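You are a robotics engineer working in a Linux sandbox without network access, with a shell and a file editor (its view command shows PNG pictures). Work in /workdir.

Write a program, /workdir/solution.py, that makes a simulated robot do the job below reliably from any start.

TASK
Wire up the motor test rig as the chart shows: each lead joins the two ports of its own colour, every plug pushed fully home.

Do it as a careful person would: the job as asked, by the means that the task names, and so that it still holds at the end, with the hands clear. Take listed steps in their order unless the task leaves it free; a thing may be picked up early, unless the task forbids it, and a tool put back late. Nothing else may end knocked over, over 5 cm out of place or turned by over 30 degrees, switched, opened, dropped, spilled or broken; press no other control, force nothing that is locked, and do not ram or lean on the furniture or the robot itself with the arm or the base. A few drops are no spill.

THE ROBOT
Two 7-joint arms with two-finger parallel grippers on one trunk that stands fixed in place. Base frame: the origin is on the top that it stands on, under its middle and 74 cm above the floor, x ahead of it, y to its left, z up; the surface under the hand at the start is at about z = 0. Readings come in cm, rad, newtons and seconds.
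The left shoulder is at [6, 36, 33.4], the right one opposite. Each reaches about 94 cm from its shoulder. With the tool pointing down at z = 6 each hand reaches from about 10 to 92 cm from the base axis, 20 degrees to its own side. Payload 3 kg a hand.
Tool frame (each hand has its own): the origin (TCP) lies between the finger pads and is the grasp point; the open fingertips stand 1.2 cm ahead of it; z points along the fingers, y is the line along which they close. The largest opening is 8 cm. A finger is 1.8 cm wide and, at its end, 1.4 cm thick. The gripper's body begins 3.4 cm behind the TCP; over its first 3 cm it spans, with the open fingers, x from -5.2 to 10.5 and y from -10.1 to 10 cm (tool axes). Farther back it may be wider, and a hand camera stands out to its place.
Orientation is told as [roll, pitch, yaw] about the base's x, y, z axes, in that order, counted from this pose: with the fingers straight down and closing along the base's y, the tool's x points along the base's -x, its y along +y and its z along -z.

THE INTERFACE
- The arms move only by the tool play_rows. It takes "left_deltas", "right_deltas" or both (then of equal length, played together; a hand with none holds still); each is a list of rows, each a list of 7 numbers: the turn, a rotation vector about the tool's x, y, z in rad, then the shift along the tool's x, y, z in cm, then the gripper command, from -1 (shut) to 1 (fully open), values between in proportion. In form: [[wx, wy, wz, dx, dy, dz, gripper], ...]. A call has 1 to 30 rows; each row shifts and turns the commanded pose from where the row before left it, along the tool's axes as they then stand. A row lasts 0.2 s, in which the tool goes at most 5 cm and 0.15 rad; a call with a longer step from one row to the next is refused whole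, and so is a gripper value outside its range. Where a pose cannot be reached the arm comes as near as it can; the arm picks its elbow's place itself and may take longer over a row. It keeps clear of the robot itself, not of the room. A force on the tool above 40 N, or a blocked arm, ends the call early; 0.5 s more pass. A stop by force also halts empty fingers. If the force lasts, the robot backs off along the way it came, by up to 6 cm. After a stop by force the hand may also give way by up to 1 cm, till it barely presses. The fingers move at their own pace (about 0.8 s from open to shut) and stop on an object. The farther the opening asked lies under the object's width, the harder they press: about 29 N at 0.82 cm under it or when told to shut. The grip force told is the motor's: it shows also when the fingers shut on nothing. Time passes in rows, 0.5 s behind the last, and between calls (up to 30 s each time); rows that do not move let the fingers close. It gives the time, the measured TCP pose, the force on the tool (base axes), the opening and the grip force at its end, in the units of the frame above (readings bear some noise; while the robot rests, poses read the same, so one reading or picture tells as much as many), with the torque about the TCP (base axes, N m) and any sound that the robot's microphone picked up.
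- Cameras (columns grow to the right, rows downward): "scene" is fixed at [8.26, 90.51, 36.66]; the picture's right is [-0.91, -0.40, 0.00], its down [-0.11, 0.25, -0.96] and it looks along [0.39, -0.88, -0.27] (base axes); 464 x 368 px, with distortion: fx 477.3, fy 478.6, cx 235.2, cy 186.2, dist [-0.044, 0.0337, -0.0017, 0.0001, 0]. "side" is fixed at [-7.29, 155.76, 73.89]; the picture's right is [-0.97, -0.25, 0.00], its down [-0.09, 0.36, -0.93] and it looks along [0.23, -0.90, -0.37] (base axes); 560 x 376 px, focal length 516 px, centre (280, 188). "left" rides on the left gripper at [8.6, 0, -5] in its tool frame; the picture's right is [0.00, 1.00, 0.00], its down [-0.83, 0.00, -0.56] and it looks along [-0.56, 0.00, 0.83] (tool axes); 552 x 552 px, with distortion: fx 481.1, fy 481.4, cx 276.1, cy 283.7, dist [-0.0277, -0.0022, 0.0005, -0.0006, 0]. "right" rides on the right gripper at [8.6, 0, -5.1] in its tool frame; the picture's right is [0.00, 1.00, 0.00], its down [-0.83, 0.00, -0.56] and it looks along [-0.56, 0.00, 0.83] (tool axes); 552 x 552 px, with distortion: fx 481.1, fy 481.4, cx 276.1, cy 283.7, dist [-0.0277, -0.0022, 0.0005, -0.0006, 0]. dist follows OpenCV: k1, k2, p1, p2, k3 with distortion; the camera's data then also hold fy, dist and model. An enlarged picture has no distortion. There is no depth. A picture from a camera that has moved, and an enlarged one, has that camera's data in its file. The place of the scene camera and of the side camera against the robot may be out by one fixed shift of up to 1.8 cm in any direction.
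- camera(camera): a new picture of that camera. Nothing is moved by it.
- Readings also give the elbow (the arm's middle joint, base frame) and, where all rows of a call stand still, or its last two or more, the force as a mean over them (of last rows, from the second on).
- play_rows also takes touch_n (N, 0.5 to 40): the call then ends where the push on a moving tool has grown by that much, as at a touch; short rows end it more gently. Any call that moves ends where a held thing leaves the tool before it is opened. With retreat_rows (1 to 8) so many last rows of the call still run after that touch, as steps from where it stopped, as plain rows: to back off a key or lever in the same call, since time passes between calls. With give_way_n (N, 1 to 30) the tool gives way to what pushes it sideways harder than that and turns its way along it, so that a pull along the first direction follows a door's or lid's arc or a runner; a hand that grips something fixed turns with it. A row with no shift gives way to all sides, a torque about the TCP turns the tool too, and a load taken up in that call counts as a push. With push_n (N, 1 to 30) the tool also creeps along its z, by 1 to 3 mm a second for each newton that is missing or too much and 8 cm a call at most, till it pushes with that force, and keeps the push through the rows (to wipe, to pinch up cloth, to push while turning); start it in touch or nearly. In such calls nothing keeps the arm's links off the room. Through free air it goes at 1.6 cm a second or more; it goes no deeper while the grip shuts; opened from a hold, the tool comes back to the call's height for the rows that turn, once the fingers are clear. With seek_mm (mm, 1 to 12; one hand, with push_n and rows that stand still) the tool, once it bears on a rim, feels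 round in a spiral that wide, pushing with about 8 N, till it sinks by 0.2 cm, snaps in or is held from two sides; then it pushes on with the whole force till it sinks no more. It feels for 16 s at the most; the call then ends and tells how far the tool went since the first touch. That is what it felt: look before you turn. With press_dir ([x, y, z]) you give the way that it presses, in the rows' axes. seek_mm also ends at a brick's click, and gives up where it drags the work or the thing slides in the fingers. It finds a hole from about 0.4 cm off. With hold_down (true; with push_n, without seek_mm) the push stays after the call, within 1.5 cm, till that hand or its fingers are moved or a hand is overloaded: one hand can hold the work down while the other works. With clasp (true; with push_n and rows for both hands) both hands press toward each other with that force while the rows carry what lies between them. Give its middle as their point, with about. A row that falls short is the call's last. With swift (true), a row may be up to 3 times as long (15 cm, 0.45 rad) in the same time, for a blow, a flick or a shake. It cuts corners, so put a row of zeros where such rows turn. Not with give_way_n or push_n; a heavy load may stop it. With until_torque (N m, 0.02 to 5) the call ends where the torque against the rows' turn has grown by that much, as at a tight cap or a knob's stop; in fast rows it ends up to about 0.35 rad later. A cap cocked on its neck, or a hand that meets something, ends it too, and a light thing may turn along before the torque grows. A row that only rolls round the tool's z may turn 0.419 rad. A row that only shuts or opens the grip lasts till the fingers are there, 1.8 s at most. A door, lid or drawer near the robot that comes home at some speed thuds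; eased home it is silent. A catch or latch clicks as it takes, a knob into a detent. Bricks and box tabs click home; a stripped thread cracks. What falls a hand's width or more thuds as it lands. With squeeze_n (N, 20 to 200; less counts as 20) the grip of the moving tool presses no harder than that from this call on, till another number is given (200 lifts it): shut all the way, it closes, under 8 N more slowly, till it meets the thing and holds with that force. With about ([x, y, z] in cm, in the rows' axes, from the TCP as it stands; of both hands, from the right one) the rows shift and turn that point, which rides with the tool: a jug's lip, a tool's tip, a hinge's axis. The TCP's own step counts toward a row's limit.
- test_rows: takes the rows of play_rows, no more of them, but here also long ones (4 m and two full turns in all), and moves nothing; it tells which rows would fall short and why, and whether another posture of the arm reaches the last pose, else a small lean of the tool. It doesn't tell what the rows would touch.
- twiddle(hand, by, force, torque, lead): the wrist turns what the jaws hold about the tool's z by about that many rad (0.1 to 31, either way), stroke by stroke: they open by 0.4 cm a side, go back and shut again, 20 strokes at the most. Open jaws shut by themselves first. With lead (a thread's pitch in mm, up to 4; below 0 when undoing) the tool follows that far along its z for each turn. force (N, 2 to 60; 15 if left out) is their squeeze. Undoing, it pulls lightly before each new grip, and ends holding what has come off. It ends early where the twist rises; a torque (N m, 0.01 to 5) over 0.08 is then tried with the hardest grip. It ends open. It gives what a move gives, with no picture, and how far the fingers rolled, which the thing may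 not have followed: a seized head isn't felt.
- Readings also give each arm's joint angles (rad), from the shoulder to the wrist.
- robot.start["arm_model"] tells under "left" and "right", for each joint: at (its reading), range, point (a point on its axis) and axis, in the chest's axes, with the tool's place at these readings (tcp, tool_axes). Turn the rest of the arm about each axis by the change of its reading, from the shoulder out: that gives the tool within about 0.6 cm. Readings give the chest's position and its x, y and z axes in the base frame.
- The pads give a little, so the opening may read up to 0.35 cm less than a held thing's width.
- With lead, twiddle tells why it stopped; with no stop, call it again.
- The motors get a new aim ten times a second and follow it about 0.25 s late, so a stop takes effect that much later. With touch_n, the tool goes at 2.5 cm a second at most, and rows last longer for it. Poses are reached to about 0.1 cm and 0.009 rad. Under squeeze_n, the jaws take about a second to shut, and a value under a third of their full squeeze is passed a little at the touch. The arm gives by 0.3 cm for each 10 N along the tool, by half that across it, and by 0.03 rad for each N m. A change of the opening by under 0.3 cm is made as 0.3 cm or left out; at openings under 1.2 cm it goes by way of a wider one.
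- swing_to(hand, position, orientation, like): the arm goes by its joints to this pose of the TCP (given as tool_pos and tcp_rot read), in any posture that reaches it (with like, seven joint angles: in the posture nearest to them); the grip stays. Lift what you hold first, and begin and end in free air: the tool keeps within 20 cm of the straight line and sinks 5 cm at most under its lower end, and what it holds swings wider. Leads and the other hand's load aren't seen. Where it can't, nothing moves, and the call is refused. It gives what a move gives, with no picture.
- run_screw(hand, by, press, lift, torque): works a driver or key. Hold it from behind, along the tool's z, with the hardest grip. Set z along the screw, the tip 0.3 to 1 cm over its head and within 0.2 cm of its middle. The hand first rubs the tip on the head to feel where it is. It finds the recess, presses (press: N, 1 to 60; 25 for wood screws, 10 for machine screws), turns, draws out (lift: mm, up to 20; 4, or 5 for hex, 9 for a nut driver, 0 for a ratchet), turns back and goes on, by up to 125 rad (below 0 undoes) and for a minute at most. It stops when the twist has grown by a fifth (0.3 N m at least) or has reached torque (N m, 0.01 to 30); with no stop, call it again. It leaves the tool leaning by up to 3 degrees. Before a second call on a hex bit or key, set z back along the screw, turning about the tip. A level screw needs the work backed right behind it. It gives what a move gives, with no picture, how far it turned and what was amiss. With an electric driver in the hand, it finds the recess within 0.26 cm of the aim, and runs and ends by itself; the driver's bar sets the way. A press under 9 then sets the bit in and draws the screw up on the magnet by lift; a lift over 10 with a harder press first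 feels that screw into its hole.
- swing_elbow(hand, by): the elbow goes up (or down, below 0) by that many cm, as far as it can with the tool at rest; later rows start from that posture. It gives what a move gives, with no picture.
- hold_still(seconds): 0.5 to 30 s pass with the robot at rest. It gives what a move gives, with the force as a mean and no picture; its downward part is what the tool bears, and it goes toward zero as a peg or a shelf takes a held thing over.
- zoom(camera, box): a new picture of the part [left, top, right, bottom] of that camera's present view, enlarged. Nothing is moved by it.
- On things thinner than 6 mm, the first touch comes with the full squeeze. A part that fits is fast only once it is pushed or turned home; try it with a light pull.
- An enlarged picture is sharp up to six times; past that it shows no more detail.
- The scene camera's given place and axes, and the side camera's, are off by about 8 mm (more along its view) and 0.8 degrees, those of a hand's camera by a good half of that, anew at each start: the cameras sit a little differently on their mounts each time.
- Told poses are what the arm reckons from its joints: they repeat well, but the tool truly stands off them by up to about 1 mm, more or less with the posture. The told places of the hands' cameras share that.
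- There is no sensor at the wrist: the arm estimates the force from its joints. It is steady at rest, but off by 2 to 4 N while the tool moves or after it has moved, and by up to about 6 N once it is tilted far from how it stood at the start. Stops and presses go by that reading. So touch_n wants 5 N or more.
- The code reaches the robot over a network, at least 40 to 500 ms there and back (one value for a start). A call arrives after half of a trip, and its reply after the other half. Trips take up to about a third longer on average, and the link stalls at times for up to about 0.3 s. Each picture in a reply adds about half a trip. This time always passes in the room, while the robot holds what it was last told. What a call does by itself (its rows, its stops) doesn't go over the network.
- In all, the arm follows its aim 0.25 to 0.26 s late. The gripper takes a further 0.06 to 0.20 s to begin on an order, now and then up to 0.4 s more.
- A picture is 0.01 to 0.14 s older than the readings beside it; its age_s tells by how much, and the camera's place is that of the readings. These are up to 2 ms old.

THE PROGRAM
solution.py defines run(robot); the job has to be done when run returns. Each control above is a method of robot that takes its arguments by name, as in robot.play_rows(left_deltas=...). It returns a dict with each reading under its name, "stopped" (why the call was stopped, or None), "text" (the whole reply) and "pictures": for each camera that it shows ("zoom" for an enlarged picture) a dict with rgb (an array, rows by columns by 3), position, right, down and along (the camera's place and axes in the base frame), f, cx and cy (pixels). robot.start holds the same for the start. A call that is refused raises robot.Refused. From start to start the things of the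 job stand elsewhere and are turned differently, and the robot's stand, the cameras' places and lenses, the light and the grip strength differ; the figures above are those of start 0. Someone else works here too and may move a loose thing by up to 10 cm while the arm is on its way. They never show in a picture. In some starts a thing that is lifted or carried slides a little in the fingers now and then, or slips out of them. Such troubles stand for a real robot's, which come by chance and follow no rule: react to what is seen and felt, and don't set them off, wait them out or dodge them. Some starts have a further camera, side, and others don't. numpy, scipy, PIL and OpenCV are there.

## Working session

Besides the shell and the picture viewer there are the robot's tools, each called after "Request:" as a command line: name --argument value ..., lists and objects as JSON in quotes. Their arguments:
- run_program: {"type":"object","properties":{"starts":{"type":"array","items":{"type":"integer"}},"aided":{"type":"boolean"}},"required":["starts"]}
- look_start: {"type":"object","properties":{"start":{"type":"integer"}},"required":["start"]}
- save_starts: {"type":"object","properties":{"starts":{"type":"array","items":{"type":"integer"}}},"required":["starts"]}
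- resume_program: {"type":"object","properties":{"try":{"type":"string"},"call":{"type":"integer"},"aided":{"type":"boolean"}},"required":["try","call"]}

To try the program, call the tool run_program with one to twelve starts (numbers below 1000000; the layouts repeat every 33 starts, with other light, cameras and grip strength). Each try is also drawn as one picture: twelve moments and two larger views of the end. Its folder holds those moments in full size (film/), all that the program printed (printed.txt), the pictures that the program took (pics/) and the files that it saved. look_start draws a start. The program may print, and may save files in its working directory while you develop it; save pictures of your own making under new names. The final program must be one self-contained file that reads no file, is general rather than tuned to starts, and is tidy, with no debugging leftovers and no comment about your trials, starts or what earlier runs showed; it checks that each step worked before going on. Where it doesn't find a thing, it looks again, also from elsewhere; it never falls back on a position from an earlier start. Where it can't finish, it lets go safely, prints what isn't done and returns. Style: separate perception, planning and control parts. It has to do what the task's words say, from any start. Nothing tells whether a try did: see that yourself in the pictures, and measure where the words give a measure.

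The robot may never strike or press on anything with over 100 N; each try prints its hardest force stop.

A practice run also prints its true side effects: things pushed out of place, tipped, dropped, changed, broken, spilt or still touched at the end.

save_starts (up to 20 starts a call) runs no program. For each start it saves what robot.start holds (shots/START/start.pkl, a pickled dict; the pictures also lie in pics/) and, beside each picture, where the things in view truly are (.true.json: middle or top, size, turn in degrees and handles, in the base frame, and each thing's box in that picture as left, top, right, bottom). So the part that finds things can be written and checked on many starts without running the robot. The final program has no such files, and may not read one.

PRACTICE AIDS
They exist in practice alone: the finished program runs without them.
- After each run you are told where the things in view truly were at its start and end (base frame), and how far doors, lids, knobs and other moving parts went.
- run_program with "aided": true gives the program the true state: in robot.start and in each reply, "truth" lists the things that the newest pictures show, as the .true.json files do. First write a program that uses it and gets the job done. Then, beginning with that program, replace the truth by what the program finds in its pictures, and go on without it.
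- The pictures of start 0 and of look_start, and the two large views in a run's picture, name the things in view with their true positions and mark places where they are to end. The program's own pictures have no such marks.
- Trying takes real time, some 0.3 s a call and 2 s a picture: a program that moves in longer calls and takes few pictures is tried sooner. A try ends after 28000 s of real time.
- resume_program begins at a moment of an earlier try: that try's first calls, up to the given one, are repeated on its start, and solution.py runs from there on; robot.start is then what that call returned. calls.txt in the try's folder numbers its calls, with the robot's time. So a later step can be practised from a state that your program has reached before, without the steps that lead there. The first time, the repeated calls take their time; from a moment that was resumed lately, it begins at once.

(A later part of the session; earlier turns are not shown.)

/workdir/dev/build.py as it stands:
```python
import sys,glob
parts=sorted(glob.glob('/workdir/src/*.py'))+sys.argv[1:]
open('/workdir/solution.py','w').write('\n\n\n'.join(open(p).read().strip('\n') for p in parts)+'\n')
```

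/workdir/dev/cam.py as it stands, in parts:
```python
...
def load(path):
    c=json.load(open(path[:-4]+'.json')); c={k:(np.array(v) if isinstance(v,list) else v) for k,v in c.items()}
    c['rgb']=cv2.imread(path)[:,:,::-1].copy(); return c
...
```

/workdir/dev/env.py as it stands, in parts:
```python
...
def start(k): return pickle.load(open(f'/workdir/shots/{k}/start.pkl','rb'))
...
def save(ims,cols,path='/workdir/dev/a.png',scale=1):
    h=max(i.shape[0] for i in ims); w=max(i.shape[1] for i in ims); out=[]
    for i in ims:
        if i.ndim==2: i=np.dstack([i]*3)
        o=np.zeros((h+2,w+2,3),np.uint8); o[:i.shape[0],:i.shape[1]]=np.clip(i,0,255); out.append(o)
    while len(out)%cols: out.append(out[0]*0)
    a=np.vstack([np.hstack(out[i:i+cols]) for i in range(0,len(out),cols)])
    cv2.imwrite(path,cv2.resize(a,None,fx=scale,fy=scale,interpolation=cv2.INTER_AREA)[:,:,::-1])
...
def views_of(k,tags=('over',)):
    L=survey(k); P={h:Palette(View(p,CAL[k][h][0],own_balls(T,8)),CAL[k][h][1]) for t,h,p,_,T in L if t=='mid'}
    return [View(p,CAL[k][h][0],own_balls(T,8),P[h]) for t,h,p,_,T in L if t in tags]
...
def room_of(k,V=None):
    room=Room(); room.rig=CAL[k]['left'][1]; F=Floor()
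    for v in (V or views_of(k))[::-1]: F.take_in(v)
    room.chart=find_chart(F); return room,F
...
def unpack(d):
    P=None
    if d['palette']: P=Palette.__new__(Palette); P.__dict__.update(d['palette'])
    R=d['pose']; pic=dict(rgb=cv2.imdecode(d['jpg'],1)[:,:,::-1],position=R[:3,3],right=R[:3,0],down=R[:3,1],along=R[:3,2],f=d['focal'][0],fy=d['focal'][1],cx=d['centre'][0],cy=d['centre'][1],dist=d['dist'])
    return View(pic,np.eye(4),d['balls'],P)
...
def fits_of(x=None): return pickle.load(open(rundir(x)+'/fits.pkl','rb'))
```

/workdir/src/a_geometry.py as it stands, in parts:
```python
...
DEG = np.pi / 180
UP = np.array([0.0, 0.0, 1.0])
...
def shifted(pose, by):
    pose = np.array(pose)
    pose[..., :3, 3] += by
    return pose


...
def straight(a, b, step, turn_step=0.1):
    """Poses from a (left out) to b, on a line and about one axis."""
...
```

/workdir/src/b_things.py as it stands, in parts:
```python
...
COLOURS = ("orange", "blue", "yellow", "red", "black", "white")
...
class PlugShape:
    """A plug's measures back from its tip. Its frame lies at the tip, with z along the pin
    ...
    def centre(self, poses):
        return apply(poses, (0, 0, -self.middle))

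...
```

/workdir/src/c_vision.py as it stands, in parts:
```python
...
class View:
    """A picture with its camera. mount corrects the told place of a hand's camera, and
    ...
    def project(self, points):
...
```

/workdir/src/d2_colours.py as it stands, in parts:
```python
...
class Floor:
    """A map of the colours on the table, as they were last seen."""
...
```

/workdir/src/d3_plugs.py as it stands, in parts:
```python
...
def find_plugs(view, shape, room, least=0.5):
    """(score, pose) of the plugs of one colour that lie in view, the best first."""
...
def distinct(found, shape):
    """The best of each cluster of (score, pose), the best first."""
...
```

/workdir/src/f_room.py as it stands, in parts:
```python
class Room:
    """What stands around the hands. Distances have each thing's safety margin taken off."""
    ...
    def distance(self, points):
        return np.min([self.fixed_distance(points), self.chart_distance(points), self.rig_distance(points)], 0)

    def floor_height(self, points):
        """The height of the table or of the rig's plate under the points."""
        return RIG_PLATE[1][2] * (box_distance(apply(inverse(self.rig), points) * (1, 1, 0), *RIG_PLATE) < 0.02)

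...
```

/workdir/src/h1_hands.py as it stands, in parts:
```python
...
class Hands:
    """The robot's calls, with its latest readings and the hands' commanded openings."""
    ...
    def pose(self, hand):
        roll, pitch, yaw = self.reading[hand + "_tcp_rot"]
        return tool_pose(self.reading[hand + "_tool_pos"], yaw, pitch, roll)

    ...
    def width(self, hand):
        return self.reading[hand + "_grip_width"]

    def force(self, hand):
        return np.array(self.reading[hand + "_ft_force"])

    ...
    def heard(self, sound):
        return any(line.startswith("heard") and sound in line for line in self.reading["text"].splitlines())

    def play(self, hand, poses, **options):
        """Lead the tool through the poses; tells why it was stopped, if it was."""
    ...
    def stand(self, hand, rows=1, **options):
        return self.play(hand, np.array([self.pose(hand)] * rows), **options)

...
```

View /workdir/start0/pics/000_scene.png

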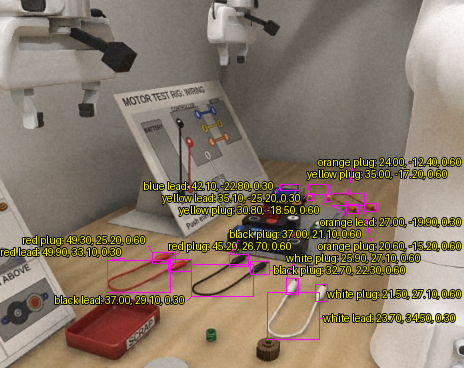

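```bash
cd /workdir && grep -n -e 'connect black' -e heard runs/031_start1/log.txt | cut -c1-220 | tail -8; tail -42 runs/031_start1/log.txt | cut -c1-190
```

```text
248:   #196 t322 play l [40.43 -5.56  5.07] [  0  -4 -89] w 1.04 F [0. 2. 2.] {'push_n': 22, 'seek_mm': 4} stopped in row 2 (left hand): it sank and bears again, or is held from two sides; the commanded pose is now the m
294:   #230 t376 play r [15.08 16.42 17.31] [  0   0 -72] w 2.99 F [ 2.  2. -1.]   heard: thud
324:   #254 t414 play r [39.94 22.98 15.88] [ 0  0 85] w 0.0 F [1. 0. 0.]  stopped in row 6 (right hand): the held thing left the tool; the commanded pose is now the measured one heard: thud
337:> connect black cpu 28
379:   #296 t484 play r [29.17 15.45  5.32] [   0    1 -150] w 1.07 F [-1. -0.  2.] {'push_n': 22, 'seek_mm': 4} stopped in row 2 (right hand): it sank and bears again, or is held from two sides; the commanded pose is no
383:> connect black cpu 31
424:   #330 t538 play l [39.72  6.78  5.19] [ 0 -3 60] w 1.09 F [0. 1. 1.] {'push_n': 22, 'seek_mm': 4} stopped in row 2 (left hand): it sank and bears again, or is held from two sides; the commanded pose is now the meas
426:   #332 t541 play l [39.7   6.82 15.18] [ 0 -3 60] w 1.72 F [-2.  2. -1.]   heard: pop
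   #307 t502 play r [ 37.01 -37.    43.99] [ 0  0 90] w 3.46 F [ 1.  1. -0.]   
   #308 t504 swin r [36.79 -7.97 21.64] [ 1  5 78] w 3.46 F [ 1. -1.  0.]   
   #309 t506 swin r [18.85  1.75  6.37] [ 0  8 70] w 3.46 F [2. 0. 0.]   
   #310 zoom {'camera': 'right', 'box': [145, 266, 385, 506]}
   fit 32 black [19.28  3.1   0.45] slope 3 moved [-0.12  0.03 -0.  ] [0.05 0.01] fits [0.49 0.87] | err [ 0.08 -0.   -0.15] 90
   fit 33 black [19.26  3.05  0.53] slope 2 moved [-0.02  0.    0.05] [ 0.03 -0.  ] fits [0.5  0.84] | err [ 0.06 -0.05 -0.07] 90
   #311 t507 play r [18.59  1.39  2.42] [ 0  8 70] w 1.97 F [0. 0. 1.]   
   #312 t508 play r [18.6   1.08  1.46] [ 0  8 70] w 1.97 F [0. 1. 2.]   
   #313 t510 play r [18.59  1.05  1.43] [ 0  8 70] w 0.28 F [1. 1. 1.]   
   #314 t511 play r [18.56  1.09  4.46] [ 0  8 70] w 0.28 F [-0.  1. -0.]   
   #315 t512 play r [20.33  3.55  9.47] [ 0  8 70] w 0.28 F [ 0. -1. -1.]   
> hand_over right out0 black>6 cpu 33
   #316 t515 swin r [27.18  2.7  12.41] [33  2 70] w 0.28 F [-1.  0. -0.]   
   #317 t516 swin r [31.67  2.81 14.15] [ 49 -26  63] w 0.28 F [-0.  1.  2.]   
   #318 t518 play l [36.99 37.   44.02] [  0   0 -90] w 3.96 F [-0.  1.  0.]   
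   #319 t520 swin l [38.85 20.98 31.24] [-34  11 -21] w 3.96 F [0. 2. 2.]   
   #320 t522 swin l [35.17  9.52 18.03] [32 53 95] w 3.96 F [0. 2. 0.]   
   #321 zoom {'camera': 'left', 'box': [143, 193, 382, 432]}
   fit 34 black [32.27  4.8  14.81] slope -33 moved [ 0.12 -0.    0.08] [-0.04 -0.02] fits [0.43] | err [ 0.07 -0.1   0.01] 59
   #322 t525 play l [32.97  5.85 15.6 ] [29 51 92] w 3.96 F [ 0.  2. -0.]   
   #323 t526 play l [32.92  5.84 15.6 ] [29 51 92] w 1.09 F [-1.  2.  1.]   
   #324 t527 play r [31.69  2.8  14.14] [ 49 -26  63] w 2.97 F [1. 1. 2.]   
   #325 t528 play r [34.33 -0.26 17.12] [ 49 -26  63] w 2.97 F [-1.  3. -1.]   
   #326 t531 swin r [ 36.98 -37.03  44.  ] [ 0  0 90] w 2.97 F [ 2.  1. -1.]   
> measure_hold left black . cpu 33
   #327 zoom {'camera': 'left', 'box': [147, 312, 372, 537]}
   fit 35 black [32.35  4.85 14.6 ] slope -30 moved [-0.18 -0.12  0.08] [0.05 0.  ] fits [0.5] | err [ 0.05  0.05 -0.1 ] 59
> plug_in left out-1.0 black>6 cpu 34
   #328 t533 swin l [39.64  6.45 10.11] [ 0 -3 60] w 1.09 F [-3.  2.  0.]   
   #329 t535 play l [39.74  6.81  6.86] [ 0 -3 60] w 1.09 F [-1.  1.  1.]   
   #330 t538 play l [39.72  6.78  5.19] [ 0 -3 60] w 1.09 F [0. 1. 1.] {'push_n': 22, 'seek_mm': 4} stopped in row 2 (left hand): it sank and bears again, or is held from two sides; the comm
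   #331 t540 play l [39.72  6.78  5.19] [ 0 -3 60] w 1.69 F [0. 1. 0.]   
   #332 t541 play l [39.7   6.82 15.18] [ 0 -3 60] w 1.72 F [-2.  2. -1.]   heard: pop
   #333 t544 swin l [43.71 15.21 24.52] [-1  3 12] w 1.69 F [ 0.  0. -0.]   
   #334 t546 swin l [43.51 26.55 34.84] [ -5  -1 -39] w 1.69 F [ 0.  1. -1.]   
   #335 t548 swin l [36.94 36.99 44.02] [  0   0 -90] w 1.69 F [0. 2. 1.]   
   #336 t551 swin l [41.79 21.41 37.78] [-15   7 -49] w 1.69 F [-1.  2.  0.]   
   #337 t553 swin l [37.27  2.97 27.04] [ 0 34  0] w 1.69 F [-0.  2.  1.]   
   #338 t554 play l [37.31  3.01 27.03] [ 0 34  0] w 8.0 F [-0.  3. -0.]   
   #339 camera {'camera': 'left'}
   #340 t557 swin l [41.87 20.18 36.94] [-14   9 -45] w 8.0 F [0. 0. 0.]   
   #341 t559 swin l [37. 37. 44.] [  0   0 -90] w 8.0 F [0. 0. 0.]   
```

View /workdir/runs/031_start1/after_05_black.jpg

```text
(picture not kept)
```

```bash
cd /workdir && grep -n -E '^ *33[0-2]' runs/031_start1/calls.txt | cut -c1-200; cat > dev/x_pop.py <<'EOF'
def run(robot):
    import pickle
    S=pickle.load(open('/workdir/shots/1/start.pkl','rb')) if False else None
    H=Hands(robot); H.opening['left']=1.7
    v=View(robot.camera(camera='scene')['pictures']['scene'])
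    c=v.project(np.array([37.,9,6.5])); box=[int(c[0]-48),int(c[1]-38),int(c[0]+48),int(c[1]+38)]
    ims=[]
    for i in range(8):
        ims.append(robot.zoom(camera='scene',box=box)['pictures']['zoom']['rgb'])
        if i in(0,2,4,6): ims.append(cv2.resize(robot.camera(camera='left')['pictures']['left']['rgb'][150:],ims[-1].shape[1::-1]))
        H.play('left',straight(H.pose('left'),shifted(H.pose('left'),1.0*UP),.5))
        print(H.pose('left')[2,3],H.force('left'),H.heard('pop'))
    cv2.imwrite('pop.jpg',np.vstack([np.hstack(ims[i:i+4]) for i in (0,4,8)])[:,:,::-1])
EOF
python3 dev/build.py dev/x_pop.py
```

```text
330:330 538.4 s play_rows
331:331 539.9 s play_rows
332:332 541.2 s play_rows
```

Request:
resume_program --try "031_start1" --call 331

```text
start 1: the program ran to its end; ended at 550 s after 21 calls; force stops 0; side effects: black lead is still touched; picture: runs/033_start1/film.png
truly, at the start (base frame, cm): red lead middle [42.9, 31.4, 0.3]; red plug middle [40.0, 24.0, 0.6], turned 177.0 degrees; red plug middle [44.4, 23.6, 0.6], turned 177.0 degrees; black lead middle [33.9, 35.1, 0.3]; black plug middle [31.3, 27.6, 0.6], turned 178.0 degrees; black plug middle [35.7, 27.4, 0.6], turned 179.0 degrees; blue lead middle [46.0, -26.4, 0.3]; blue plug middle [40.6, -20.5, 0.6], turned -151.0 degrees; blue plug middle [44.6, -18.6, 0.6], turned -152.0 degrees; yellow lead middle [34.2, -24.7, 0.3]; yellow plug middle [31.9, -17.0, 0.6], turned -178.0 degrees; yellow plug middle [36.3, -17.0, 0.6], turned -178.0 degrees; orange lead middle [13.0, -16.0, 0.3]; orange plug middle [14.7, -8.3, 0.6], turned 153.0 degrees; orange plug middle [18.6, -10.4, 0.6], turned 153.0 degrees; white lead middle [10.3, 18.0, 0.3]
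truly, at the end (base frame, cm): red lead middle [40.9, 30.9, 0.3]; red plug middle [39.9, 23.3, 0.6], turned -170.0 degrees; red plug middle [44.2, 23.4, 0.6], turned -163.0 degrees; black lead middle [35.1, 10.0, 10.6]; black plug middle [39.7, 6.1, 6.6], turned 35.0 degrees; black plug middle [29.2, 15.5, 4.0], turned -113.0 degrees; blue lead middle [45.9, -7.2, 6.4]; blue plug middle [40.5, -5.6, 3.7], turned 136.0 degrees; blue plug middle [44.8, -13.7, 0.8], turned 155.0 degrees; yellow lead middle [35.4, -28.6, 1.1]; yellow plug middle [32.5, -22.5, 0.6], turned 47.0 degrees; yellow plug middle [35.9, -21.2, 0.7], turned -5.0 degrees; orange lead middle [33.5, -5.3, 8.7]; orange plug middle [34.9, 0.3, 3.7], turned 150.0 degrees; orange plug middle [34.9, -5.6, 3.7], turned 45.0 degrees; white lead middle [12.9, 22.8, 0.3]
6.1 [-0.8  1.3 -0.3] False
7.1 [-1.6  0.9 -1. ] False
8.04 [-0.5  0.2 -3.4] False
8.98 [-0.4  0.7 -4. ] False
10.03 [ 0.7  1.2 -5.3] False
10.99 [-0.6  0.6 -6.2] False
12.05 [ 1.4  1.8 -2.9] False
13.17 [-0.5  1.7 -1.3] True
```

View /workdir/runs/033_start1/pop.jpg

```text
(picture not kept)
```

```bash
cd /workdir && cat > dev/x_pop.py <<'EOF'
def run(robot):
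    H=Hands(robot); H.opening['left']=1.7
    v=View(robot.camera(camera='scene')['pictures']['scene'])
    c=v.project(np.array([37.,9,6.5])); box=[int(c[0]-48),int(c[1]-38),int(c[0]+48),int(c[1]+38)]
    ims=[]; P=H.pose('left'); x=P[:3,0]*(1,1,0)
    for up,side,op in ((2.1,0,1.7),(2.3,0,6),(4,0,6),(6,0,6),(8,0,6),(10,0,6)):
        H.opening['left']=op
        H.play('left',straight(H.pose('left'),shifted(P,up*UP+side*x),.7)); pop=H.heard('pop'); H.stand('left')
        ims.append(robot.zoom(camera='scene',box=box)['pictures']['zoom']['rgb'])
        print(H.pose('left')[2,3],H.force('left'),pop,H.heard('pop'))
    cv2.imwrite('pop.jpg',np.vstack([np.hstack(ims[i:i+3]) for i in (0,3)])[:,:,::-1])
EOF
python3 dev/build.py dev/x_pop.py
```

```text
(no output)
```

Request:
resume_program --try "031_start1" --call 331

```text
start 1: the program ran to its end; ended at 553 s after 19 calls; force stops 0; side effects: none; picture: runs/034_start1/film.png
truly, at the start (base frame, cm): red lead middle [42.9, 31.4, 0.3]; red plug middle [40.0, 24.0, 0.6], turned 177.0 degrees; red plug middle [44.4, 23.6, 0.6], turned 177.0 degrees; black lead middle [33.9, 35.1, 0.3]; black plug middle [31.3, 27.6, 0.6], turned 178.0 degrees; black plug middle [35.7, 27.4, 0.6], turned 179.0 degrees; blue lead middle [46.0, -26.4, 0.3]; blue plug middle [40.6, -20.5, 0.6], turned -151.0 degrees; blue plug middle [44.6, -18.6, 0.6], turned -152.0 degrees; yellow lead middle [34.2, -24.7, 0.3]; yellow plug middle [31.9, -17.0, 0.6], turned -178.0 degrees; yellow plug middle [36.3, -17.0, 0.6], turned -178.0 degrees; orange lead middle [13.0, -16.0, 0.3]; orange plug middle [14.7, -8.3, 0.6], turned 153.0 degrees; orange plug middle [18.6, -10.4, 0.6], turned 153.0 degrees; white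 lead middle [10.3, 18.0, 0.3]
truly, at the end (base frame, cm): red lead middle [40.9, 30.9, 0.3]; red plug middle [39.9, 23.3, 0.6], turned -170.0 degrees; red plug middle [44.2, 23.4, 0.6], turned -163.0 degrees; black lead middle [33.1, 10.3, 6.7]; black plug middle [39.8, 6.9, 3.7], turned 48.0 degrees; black plug middle [29.2, 15.5, 4.0], turned -113.0 degrees; blue lead middle [45.9, -7.2, 6.4]; blue plug middle [40.5, -5.6, 3.7], turned 136.0 degrees; blue plug middle [44.8, -13.7, 0.8], turned 155.0 degrees; yellow lead middle [35.4, -28.6, 1.1]; yellow plug middle [32.5, -22.5, 0.6], turned 47.0 degrees; yellow plug middle [35.9, -21.2, 0.7], turned -5.0 degrees; orange lead middle [33.5, -5.3, 8.7]; orange plug middle [34.9, 0.3, 3.7], turned 150.0 degrees; orange plug middle [34.9, -5.6, 3.7], turned 45.0 degrees; white lead middle [12.9, 22.8, 0.3]
7.22 [-0.7  0.8  1.1] False False
7.49 [ 1.7 -1.4 -2. ] False False
9.16 [-0.3  1.9 -0.2] False False
11.22 [ 0.1  1.7 -0.9] False False
13.15 [-0.1  1.1 -1.1] False False
15.22 [-1.4  2.8 -0.2] False False
```

View /workdir/runs/034_start1/pop.jpg

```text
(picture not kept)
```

```bash
cd /workdir && for k in 1 8; do grep -B7 -A1 'left the tool' runs/032_start$k/log.txt | cut -c1-210; echo; done; grep -h -A1 ' w 1.0[0-9] ' runs/032_start*/log.txt | grep -E '\[ *[0-9.]+ +-?[0-9.]+ +1\.[0-9]+ *\]' | cut -c1-100 | head -20
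```

```text
   #151 t254 swin l [35.73 25.42  6.35] [  0   8 -93] w 3.52 F [-0.  4.  0.]   
   #152 zoom {'camera': 'left', 'box': [136, 168, 385, 416]}
   fit 14 black [35.72 27.27  0.36] slope 2 moved [-0.2   0.08  0.09] [ 0.03 -0.  ] fits [0.84 0.91] | err [ 0.02 -0.13 -0.24] 90
   fit 15 black [35.73 27.37  0.55] slope 0 moved [-0.01 -0.   -0.09] [ 0.01 -0.  ] fits [0.79 0.9 ] | err [ 0.03 -0.03 -0.05] 90
   #153 t256 play l [35.63 25.95  2.4 ] [  0   7 -93] w 2.02 F [-2.  1.  1.]   
   #154 t257 play l [35.67 26.05  1.39] [  0   8 -93] w 2.02 F [0. 2. 1.]   
   #155 t258 play l [35.67 26.05  1.39] [  0   8 -93] w 1.02 F [0. 2. 1.]   
   #156 t259 play l [35.65 26.06  4.43] [  0   8 -93] w 0.0 F [-0.  2. -1.]  stopped in row 4 (left hand): the held thing left the tool; the commanded pose is now the measured one 
TROUBLE black the left hand did not get there (stopped in row 4 (left hand): the held thing left the tool; the commanded pose is now the measured one)
   #157 t261 play l [35.65 26.06  4.42] [  0   8 -93] w 3.0 F [-0.  2. -1.]   

   #182 t310 swin l [36.06 25.75  6.35] [  0   0 -83] w 3.5 F [-2. -2.  2.]   
   #183 zoom {'camera': 'left', 'box': [139, 164, 393, 417]}
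   fit 16 black [35.89 26.77  0.36] slope 2 moved [-0.2   0.03  0.06] [ 0.03 -0.  ] fits [0.72 0.92] | err [-0.01 -0.13 -0.24] 90
   fit 17 black [35.88 26.88  0.54] slope 0 moved [-0.01 -0.   -0.11] [ 0. -0.] fits [0.76 0.92] | err [-0.02 -0.02 -0.06] 90
   #184 t312 play l [36.1  25.68  2.33] [  0   0 -83] w 2.02 F [ 2. -1. -0.]   
   #185 t313 play l [35.99 25.76  1.37] [  0   0 -83] w 2.02 F [ 2. -1. -0.]   
   #186 t314 play l [35.98 25.75  1.39] [  0   0 -83] w 1.01 F [ 1. -0.  1.]   
   #187 t315 play l [36.09 25.7   4.29] [  0  -1 -83] w 0.0 F [ 1.  0. -1.]  stopped in row 3 (left hand): the held thing left the tool; the commanded pose is now the measured one 
TROUBLE black the left hand did not get there (stopped in row 3 (left hand): the held thing left the tool; the commanded pose is now the measured one)
   #188 t317 play l [36.1  25.7   4.28] [  0  -1 -83] w 3.0 F [ 1.  0. -1.]   

   #60 t89 play l [ 19.72 -14.19   1.29] [  0   1 -52] w 1.03 F [0. 1. 2.]   
   #100 t155 play l [44.63 25.55  1.37] [ 0  0 70] w 1.03 F [ 0. -0.  1.]   
   #147 t241 play l [ 39.16 -14.18   1.36] [  0   0 -86] w 1.03 F [ 1. -0.  3.]   
   #185 t307 play l [36.49 19.98  1.4 ] [   0    0 -106] w 1.03 F [ 1. -1.  3.]   
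   #59 t90 play l [19.18 -9.39  1.37] [   0    1 -118] w 1.04 F [0. 1. 1.]   
   #99 t160 play l [39.97 22.86  1.31] [  0   0 -95] w 1.04 F [-0.  2.  0.]   
   #155 t258 play l [35.67 26.05  1.39] [  0   8 -93] w 1.02 F [0. 2. 1.]   
   #60 t97 play l [ 15.26 -12.73   1.39] [   0    1 -126] w 1.02 F [-2.  0. -1.]   
   #113 t197 play l [ 39.55 -13.43   1.39] [  0   9 -95] w 1.04 F [-2. -1. -0.]   
   #156 t280 play l [37.16 20.81  1.41] [  0   0 -70] w 1.04 F [-1.  0.  0.]   
   #59 t102 play l [ 25.72 -13.49   1.39] [   0    1 -108] w 1.01 F [0. 2. 0.]   
   #108 t197 play l [ 39.92 -19.34   1.34] [  0   1 -95] w 1.01 F [-1.  1.  1.]   
   #146 t271 play l [35.85 21.81  1.33] [  0   0 -87] w 1.01 F [0. 1. 1.]   
   #148 t274 play l [35.88 21.73  1.33] [  0   1 -87] w 1.01 F [2. 0. 1.]   
   #60 t98 play l [ 17.97 -11.14   1.33] [  0   1 -74] w 1.03 F [1. 0. 2.]   
   #99 t173 play l [40.99 20.53  1.4 ] [  0   0 -65] w 1.01 F [ 1. -1.  1.]   
   #144 t257 play r [ 49.61 -13.48   1.45] [  0   9 -66] w 1.03 F [-2.  0.  2.]   
   #102 t167 play r [39.61 26.9   1.29] [ 0  1 73] w 1.03 F [-2.  1.  2.]   
   #146 t245 play r [ 44.16 -18.52   1.53] [  0  17 -57] w 1.02 F [-1. -0.  1.]   
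   #186 t314 play l [35.98 25.75  1.39] [  0   0 -83] w 1.01 F [ 1. -0.  1.]   
```

```bash
cd /workdir && cat > dev/x_pop.py <<'EOF'
def run(robot):
    H=Hands(robot); H.opening['left']=0
    ims=[]; P=H.pose('left')
    for up in (0,.3,.8,1.5,3,6):
        s=H.play('left',straight(H.pose('left'),shifted(P,up*UP),1.0))
        ims.append(robot.zoom(camera='left',box=[176,300,376,500])['pictures']['zoom']['rgb'])
        print(H.pose('left')[2,3],H.force('left'),H.width('left'),H.reading['left_grasp_force'],(s or '')[:50])
    cv2.imwrite('pop.jpg',cv2.resize(np.vstack([np.hstack(ims[i:i+3]) for i in (0,3)])[:,:,::-1],None,fx=.6,fy=.6,interpolation=cv2.INTER_AREA))
EOF
python3 dev/build.py dev/x_pop.py
```

```text
(no output)
```

Request:
resume_program --try "032_start8" --call 186

```text
start 8: the program ran to its end; ended at 321 s after 12 calls; force stops 0; side effects: black lead b is still touched; picture: runs/035_start8/film.png
truly, at the start (base frame, cm): red lead middle [44.4, 34.8, 0.3]; red plug middle [40.0, 28.2, 0.6], turned 165.0 degrees; red plug middle [44.2, 26.8, 0.6], turned 165.0 degrees; black lead middle [32.8, 34.2, 0.3]; black plug middle [31.6, 26.3, 0.6], turned -171.0 degrees; black plug middle [36.0, 26.9, 0.6], turned -170.0 degrees; blue lead middle [50.8, -24.5, 0.3]; blue plug middle [48.4, -16.9, 0.6], turned -145.0 degrees; yellow lead middle [35.7, -29.1, 0.3]; yellow plug middle [31.1, -22.6, 0.6], turned -159.0 degrees; yellow plug middle [35.3, -21.1, 0.6], turned -159.0 degrees; orange lead middle [23.7, -19.5, 0.3]; orange plug middle [17.4, -14.5, 0.6], turned -142.0 degrees; orange plug middle [21.0, -12.0, 0.6], turned -143.0 degrees; white lead middle [25.6, 26.9, 0.3]; white plug middle [19.2, 22.5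, 0.6], turned -169.0 degrees
truly, at the end (base frame, cm): red lead middle [24.7, 15.4, 5.3]; red plug middle [29.2, 13.1, 4.0], turned 151.0 degrees; red plug middle [31.2, 18.6, 0.8], turned -96.0 degrees; black lead middle [33.1, 34.0, 2.1]; black plug middle [31.3, 26.3, 0.6], turned 6.0 degrees; black plug middle [35.8, 26.9, 6.0], turned -87.0 degrees; blue lead middle [39.7, 0.1, 5.7]; blue plug middle [40.5, -5.6, 3.7], turned -79.0 degrees; blue plug middle [30.6, -0.2, 1.6], turned 159.0 degrees; yellow lead middle [35.7, -29.1, 0.3]; yellow plug middle [31.1, -22.6, 0.6], turned -159.0 degrees; yellow plug middle [35.3, -21.1, 0.6], turned -159.0 degrees; orange lead middle [34.5, -11.1, 3.7]; orange plug middle [25.0, -12.6, 0.6], turned -102.0 degrees; orange plug middle [34.9, -5.6, 3.7], turned 59.0 degrees; white lead middle [25.6, 26.9, 0.3]
1.39 [ 0.8 -0.4  1. ] 1.01 27.9 
1.66 [ 1.4 -0.5 -1.4] 1.01 28.2 
2.18 [ 0.8  0.5 -0.3] 1.01 27.5 
2.93 [ 1.  -0.5  0.2] 1.12 0.1 
4.37 [-0.1 -2.  -1.1] 1.0 27.7 
7.32 [ 0.9 -1.3 -0.8] 1.0 28.0
```

```bash
cd /workdir && cat > dev/t17.py <<'EOF'
exec(open('/workdir/dev/env.py').read())
ims=[]
for d in sorted(glob.glob('runs/03[01]_*')):
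    try: F=pickle.load(open(d+'/fits.pkl','rb'))
    except: continue
    for i,f in enumerate(F):
        if f['colour']=='white': print(d,i,f['caller'][-3:],len(f['views']),PlugShape('white').centre(f['pose']))
EOF
python3 dev/t17.py
```

```text
runs/031_start0 22 ['pick_up', 'g', 'inspect'] 1 [25.77 27.12  0.6 ]
runs/031_start0 23 ['pick_up', 'locate_resting_plug', 'track_plug'] 2 [25.65 27.26  1.15]
runs/031_start1 20 ['pick_up', 'g', 'inspect'] 1 [14.88 11.74  0.6 ]
runs/031_start1 21 ['pick_up', 'locate_resting_plug', 'track_plug'] 2 [14.65 11.66  0.69]
runs/031_start1 22 ['g', 'pick_up', 'locate_resting_plug'] 2 [14.66 11.62  0.61]
runs/031_start2 18 ['pick_up', 'g', 'inspect'] 1 [24.64 26.24  0.6 ]
runs/031_start2 19 ['pick_up', 'locate_resting_plug', 'track_plug'] 2 [24.63 26.37  0.94]
runs/031_start2 20 ['g', 'hand_over', 'track_plug'] 1 [35.19 25.83 24.59]
runs/031_start2 21 ['g', 'measure_hold', 'track_plug'] 1 [35.39 25.87 24.42]
runs/031_start2 22 ['pick_up', 'g', 'inspect'] 1 [21.   12.23  0.6 ]
runs/031_start2 23 ['pick_up', 'locate_resting_plug', 'track_plug'] 2 [20.93 12.29  0.48]
runs/031_start2 24 ['g', 'pick_up', 'locate_resting_plug'] 2 [20.93 12.22  0.56]
```

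```bash
cd /workdir && cat > dev/t17.py <<'EOF'
exec(open('/workdir/dev/env.py').read())
ims=[]
for d,ii in (('031_start0',(23,)),('031_start2',(19,20,21,22,23))):
    F=fits_of(d)
    for i in ii: ims.append(np.clip(unpack(F[i]['views'][0]).image*1.25,0,255))
save(ims,3,scale=.85)
EOF
python3 dev/t17.py
```

```text
(no output)
```

View /workdir/dev/a.png

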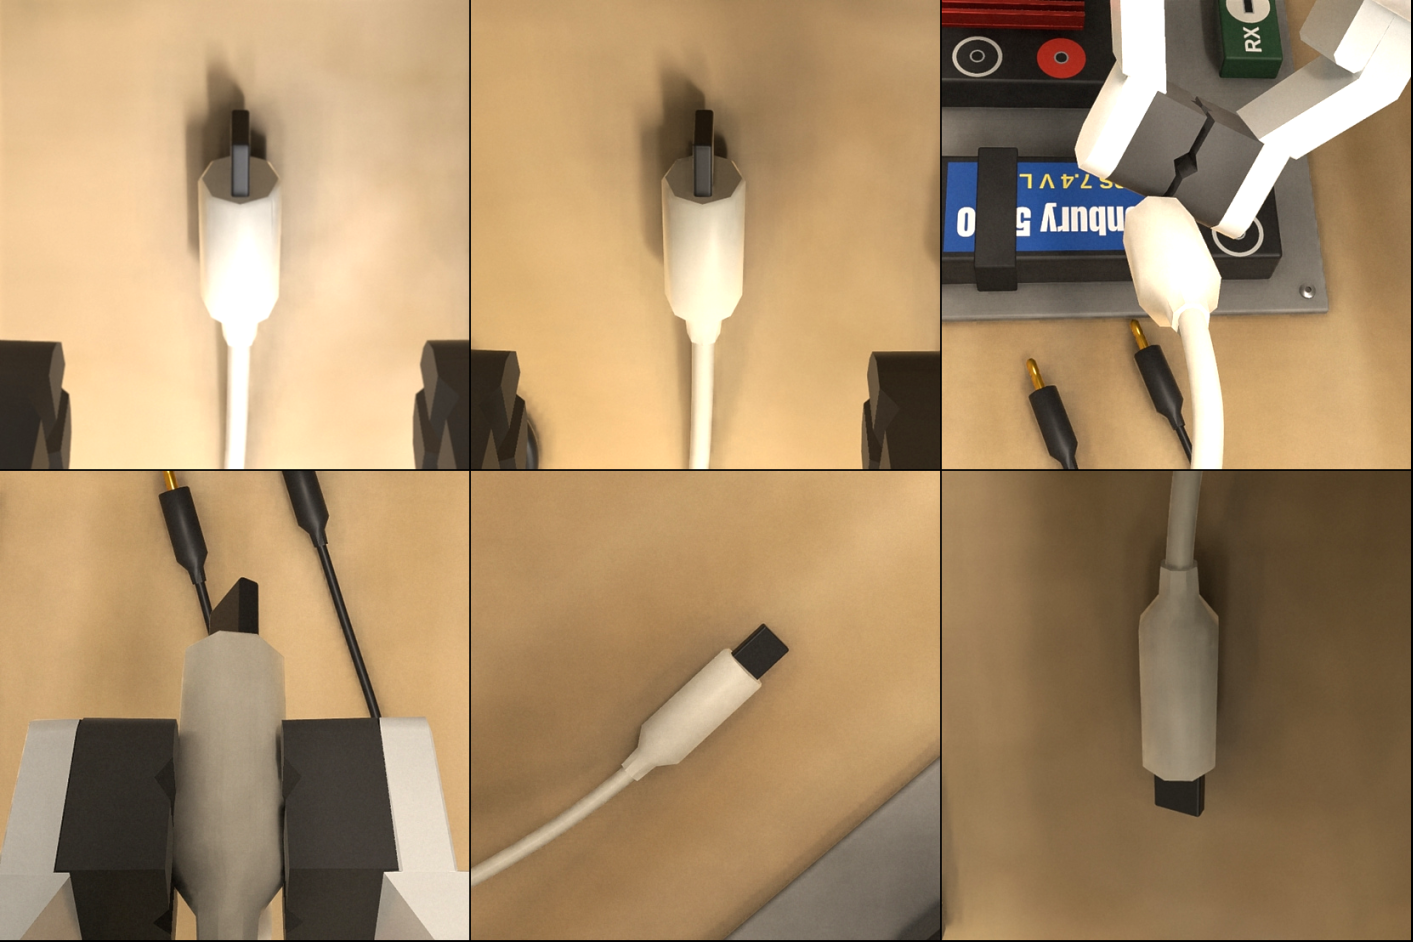

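```bash
cd /workdir && cat > dev/cache.py <<'EOF'
exec(open('/workdir/dev/env.py').read())
import os; os.makedirs('dev/cache',exist_ok=True)
for k in map(int,sys.argv[1:]):
    V=views_of(k); room,F=room_of(k,V); S={}
    for c in COLOURS:
        sh=PlugShape(c); S[c]=distinct([p for v in V for p in find_plugs(v,sh,room)],sh)[:2]
    pickle.dump(dict(rig=room.rig,chart=room.chart,seen=F.seen,shares=F.shares,sighted=S),open(f'dev/cache/{k}.pkl','wb'))
    print(k,[len(S[c]) for c in COLOURS],room.chart[:2,3],round(np.arctan2(room.chart[1,0],room.chart[0,0])/DEG))
EOF
export OMP_NUM_THREADS=1 OPENBLAS_NUM_THREADS=1; (python3 dev/cache.py $(seq 0 2 32) > dev/c0.txt 2>&1 &) ; python3 dev/cache.py $(seq 1 2 31) > dev/c1.txt 2>&1; sleep 20; sort -n dev/c0.txt dev/c1.txt | paste - - - | cut -c1-170
```

```text
0 [2, 2, 2, 2, 2, 2] [49.6 -4.8] -3	1 [2, 2, 2, 2, 2, 2] [49.2  5.2] -3	2 [2, 2, 2, 2, 2, 2] [49.2 -4.4] 2
3 [2, 2, 2, 2, 2, 2] [48.   2.8] 3	4 [2, 2, 2, 2, 2, 2] [52.  14.8] -1	5 [2, 2, 2, 2, 2, 2] [48.8 -1.6] 2
6 [2, 2, 2, 2, 2, 2] [40.8 -4.4] -1	7 [2, 2, 2, 2, 2, 2] [50.  -6.4] 6	8 [2, 2, 2, 2, 2, 2] [49.6 10.8] -1
9 [2, 2, 2, 2, 2, 2] [49.6  2.4] 2	10 [2, 2, 2, 2, 2, 2] [50.8  4.4] -4	11 [2, 2, 2, 2, 2, 2] [50.   8.8] 0
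12 [2, 2, 2, 2, 2, 2] [49.2  3.2] -4	13 [2, 2, 2, 2, 2, 2] [49.6 14.8] 6	14 [2, 2, 2, 2, 2, 2] [50.8  6.4] -2
15 [2, 2, 2, 2, 2, 2] [51.2  2.8] 3	16 [2, 2, 2, 2, 2, 2] [47.6 -5.2] 0	17 [2, 2, 2, 2, 2, 2] [48.4 -1.6] 1
18 [2, 2, 2, 2, 2, 2] [50.8  0. ] -3	19 [2, 2, 2, 2, 2, 2] [48.4 -1.2] 2	20 [2, 2, 2, 2, 2, 2] [46.4 10.8] -2
21 [2, 2, 2, 2, 2, 2] [48.8 10.4] -4	22 [2, 2, 2, 2, 2, 2] [50.8  1.2] 0	23 [2, 2, 2, 2, 2, 2] [49.6 -2.4] 0
24 [2, 2, 2, 2, 2, 2] [50.4 -1.2] 3	25 [2, 2, 2, 2, 2, 2] [50.4 -5.2] 5	26 [2, 2, 2, 2, 2, 2] [48.   1.2] 0
27 [2, 2, 2, 2, 2, 2] [50.  -6.4] 4	28 [2, 2, 2, 2, 2, 2] [47.2 11.6] -1	29 [2, 2, 2, 2, 2, 2] [52.  13.6] 0
30 [2, 2, 2, 2, 2, 2] [49.6  3.2] -1	31 [2, 2, 2, 2, 2, 2] [48.8  2.8] 0	32 [2, 2, 2, 2, 2, 2] [48.8  7.2] 3
```

```bash
cd /workdir && cat > dev/t18.py <<'EOF'
exec(open('/workdir/dev/env.py').read())
COL=dict(orange=(255,140,0),yellow=(230,230,0),blue=(0,80,255),red=(255,0,0),black=(0,0,0),white=(255,255,255))
ims=[]
for k in range(33):
    C=pickle.load(open(f'dev/cache/{k}.pkl','rb')); room=Room(); room.rig=C['rig']; room.chart=C['chart']; P=Floor().points
    im=np.full(P.shape,150.); im[room.distance(P+1.2*UP)<0.3]=(90,120,90)
    free=room.distance(P+1.2*UP)>=0.3
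    for c in COLOURS: im[(C['shares'][c]>.5)&free&(room.floor_height(P)==0)]=COL[c]
    im=np.ascontiguousarray(im[30:340][::-1,::-1][:,20:-40]); cv2.putText(im,str(k),(5,35),0,1.2,(255,255,255),3); ims.append(im)
save(ims,6,scale=.66)
EOF
python3 dev/t18.py
```

```text
(no output)
```

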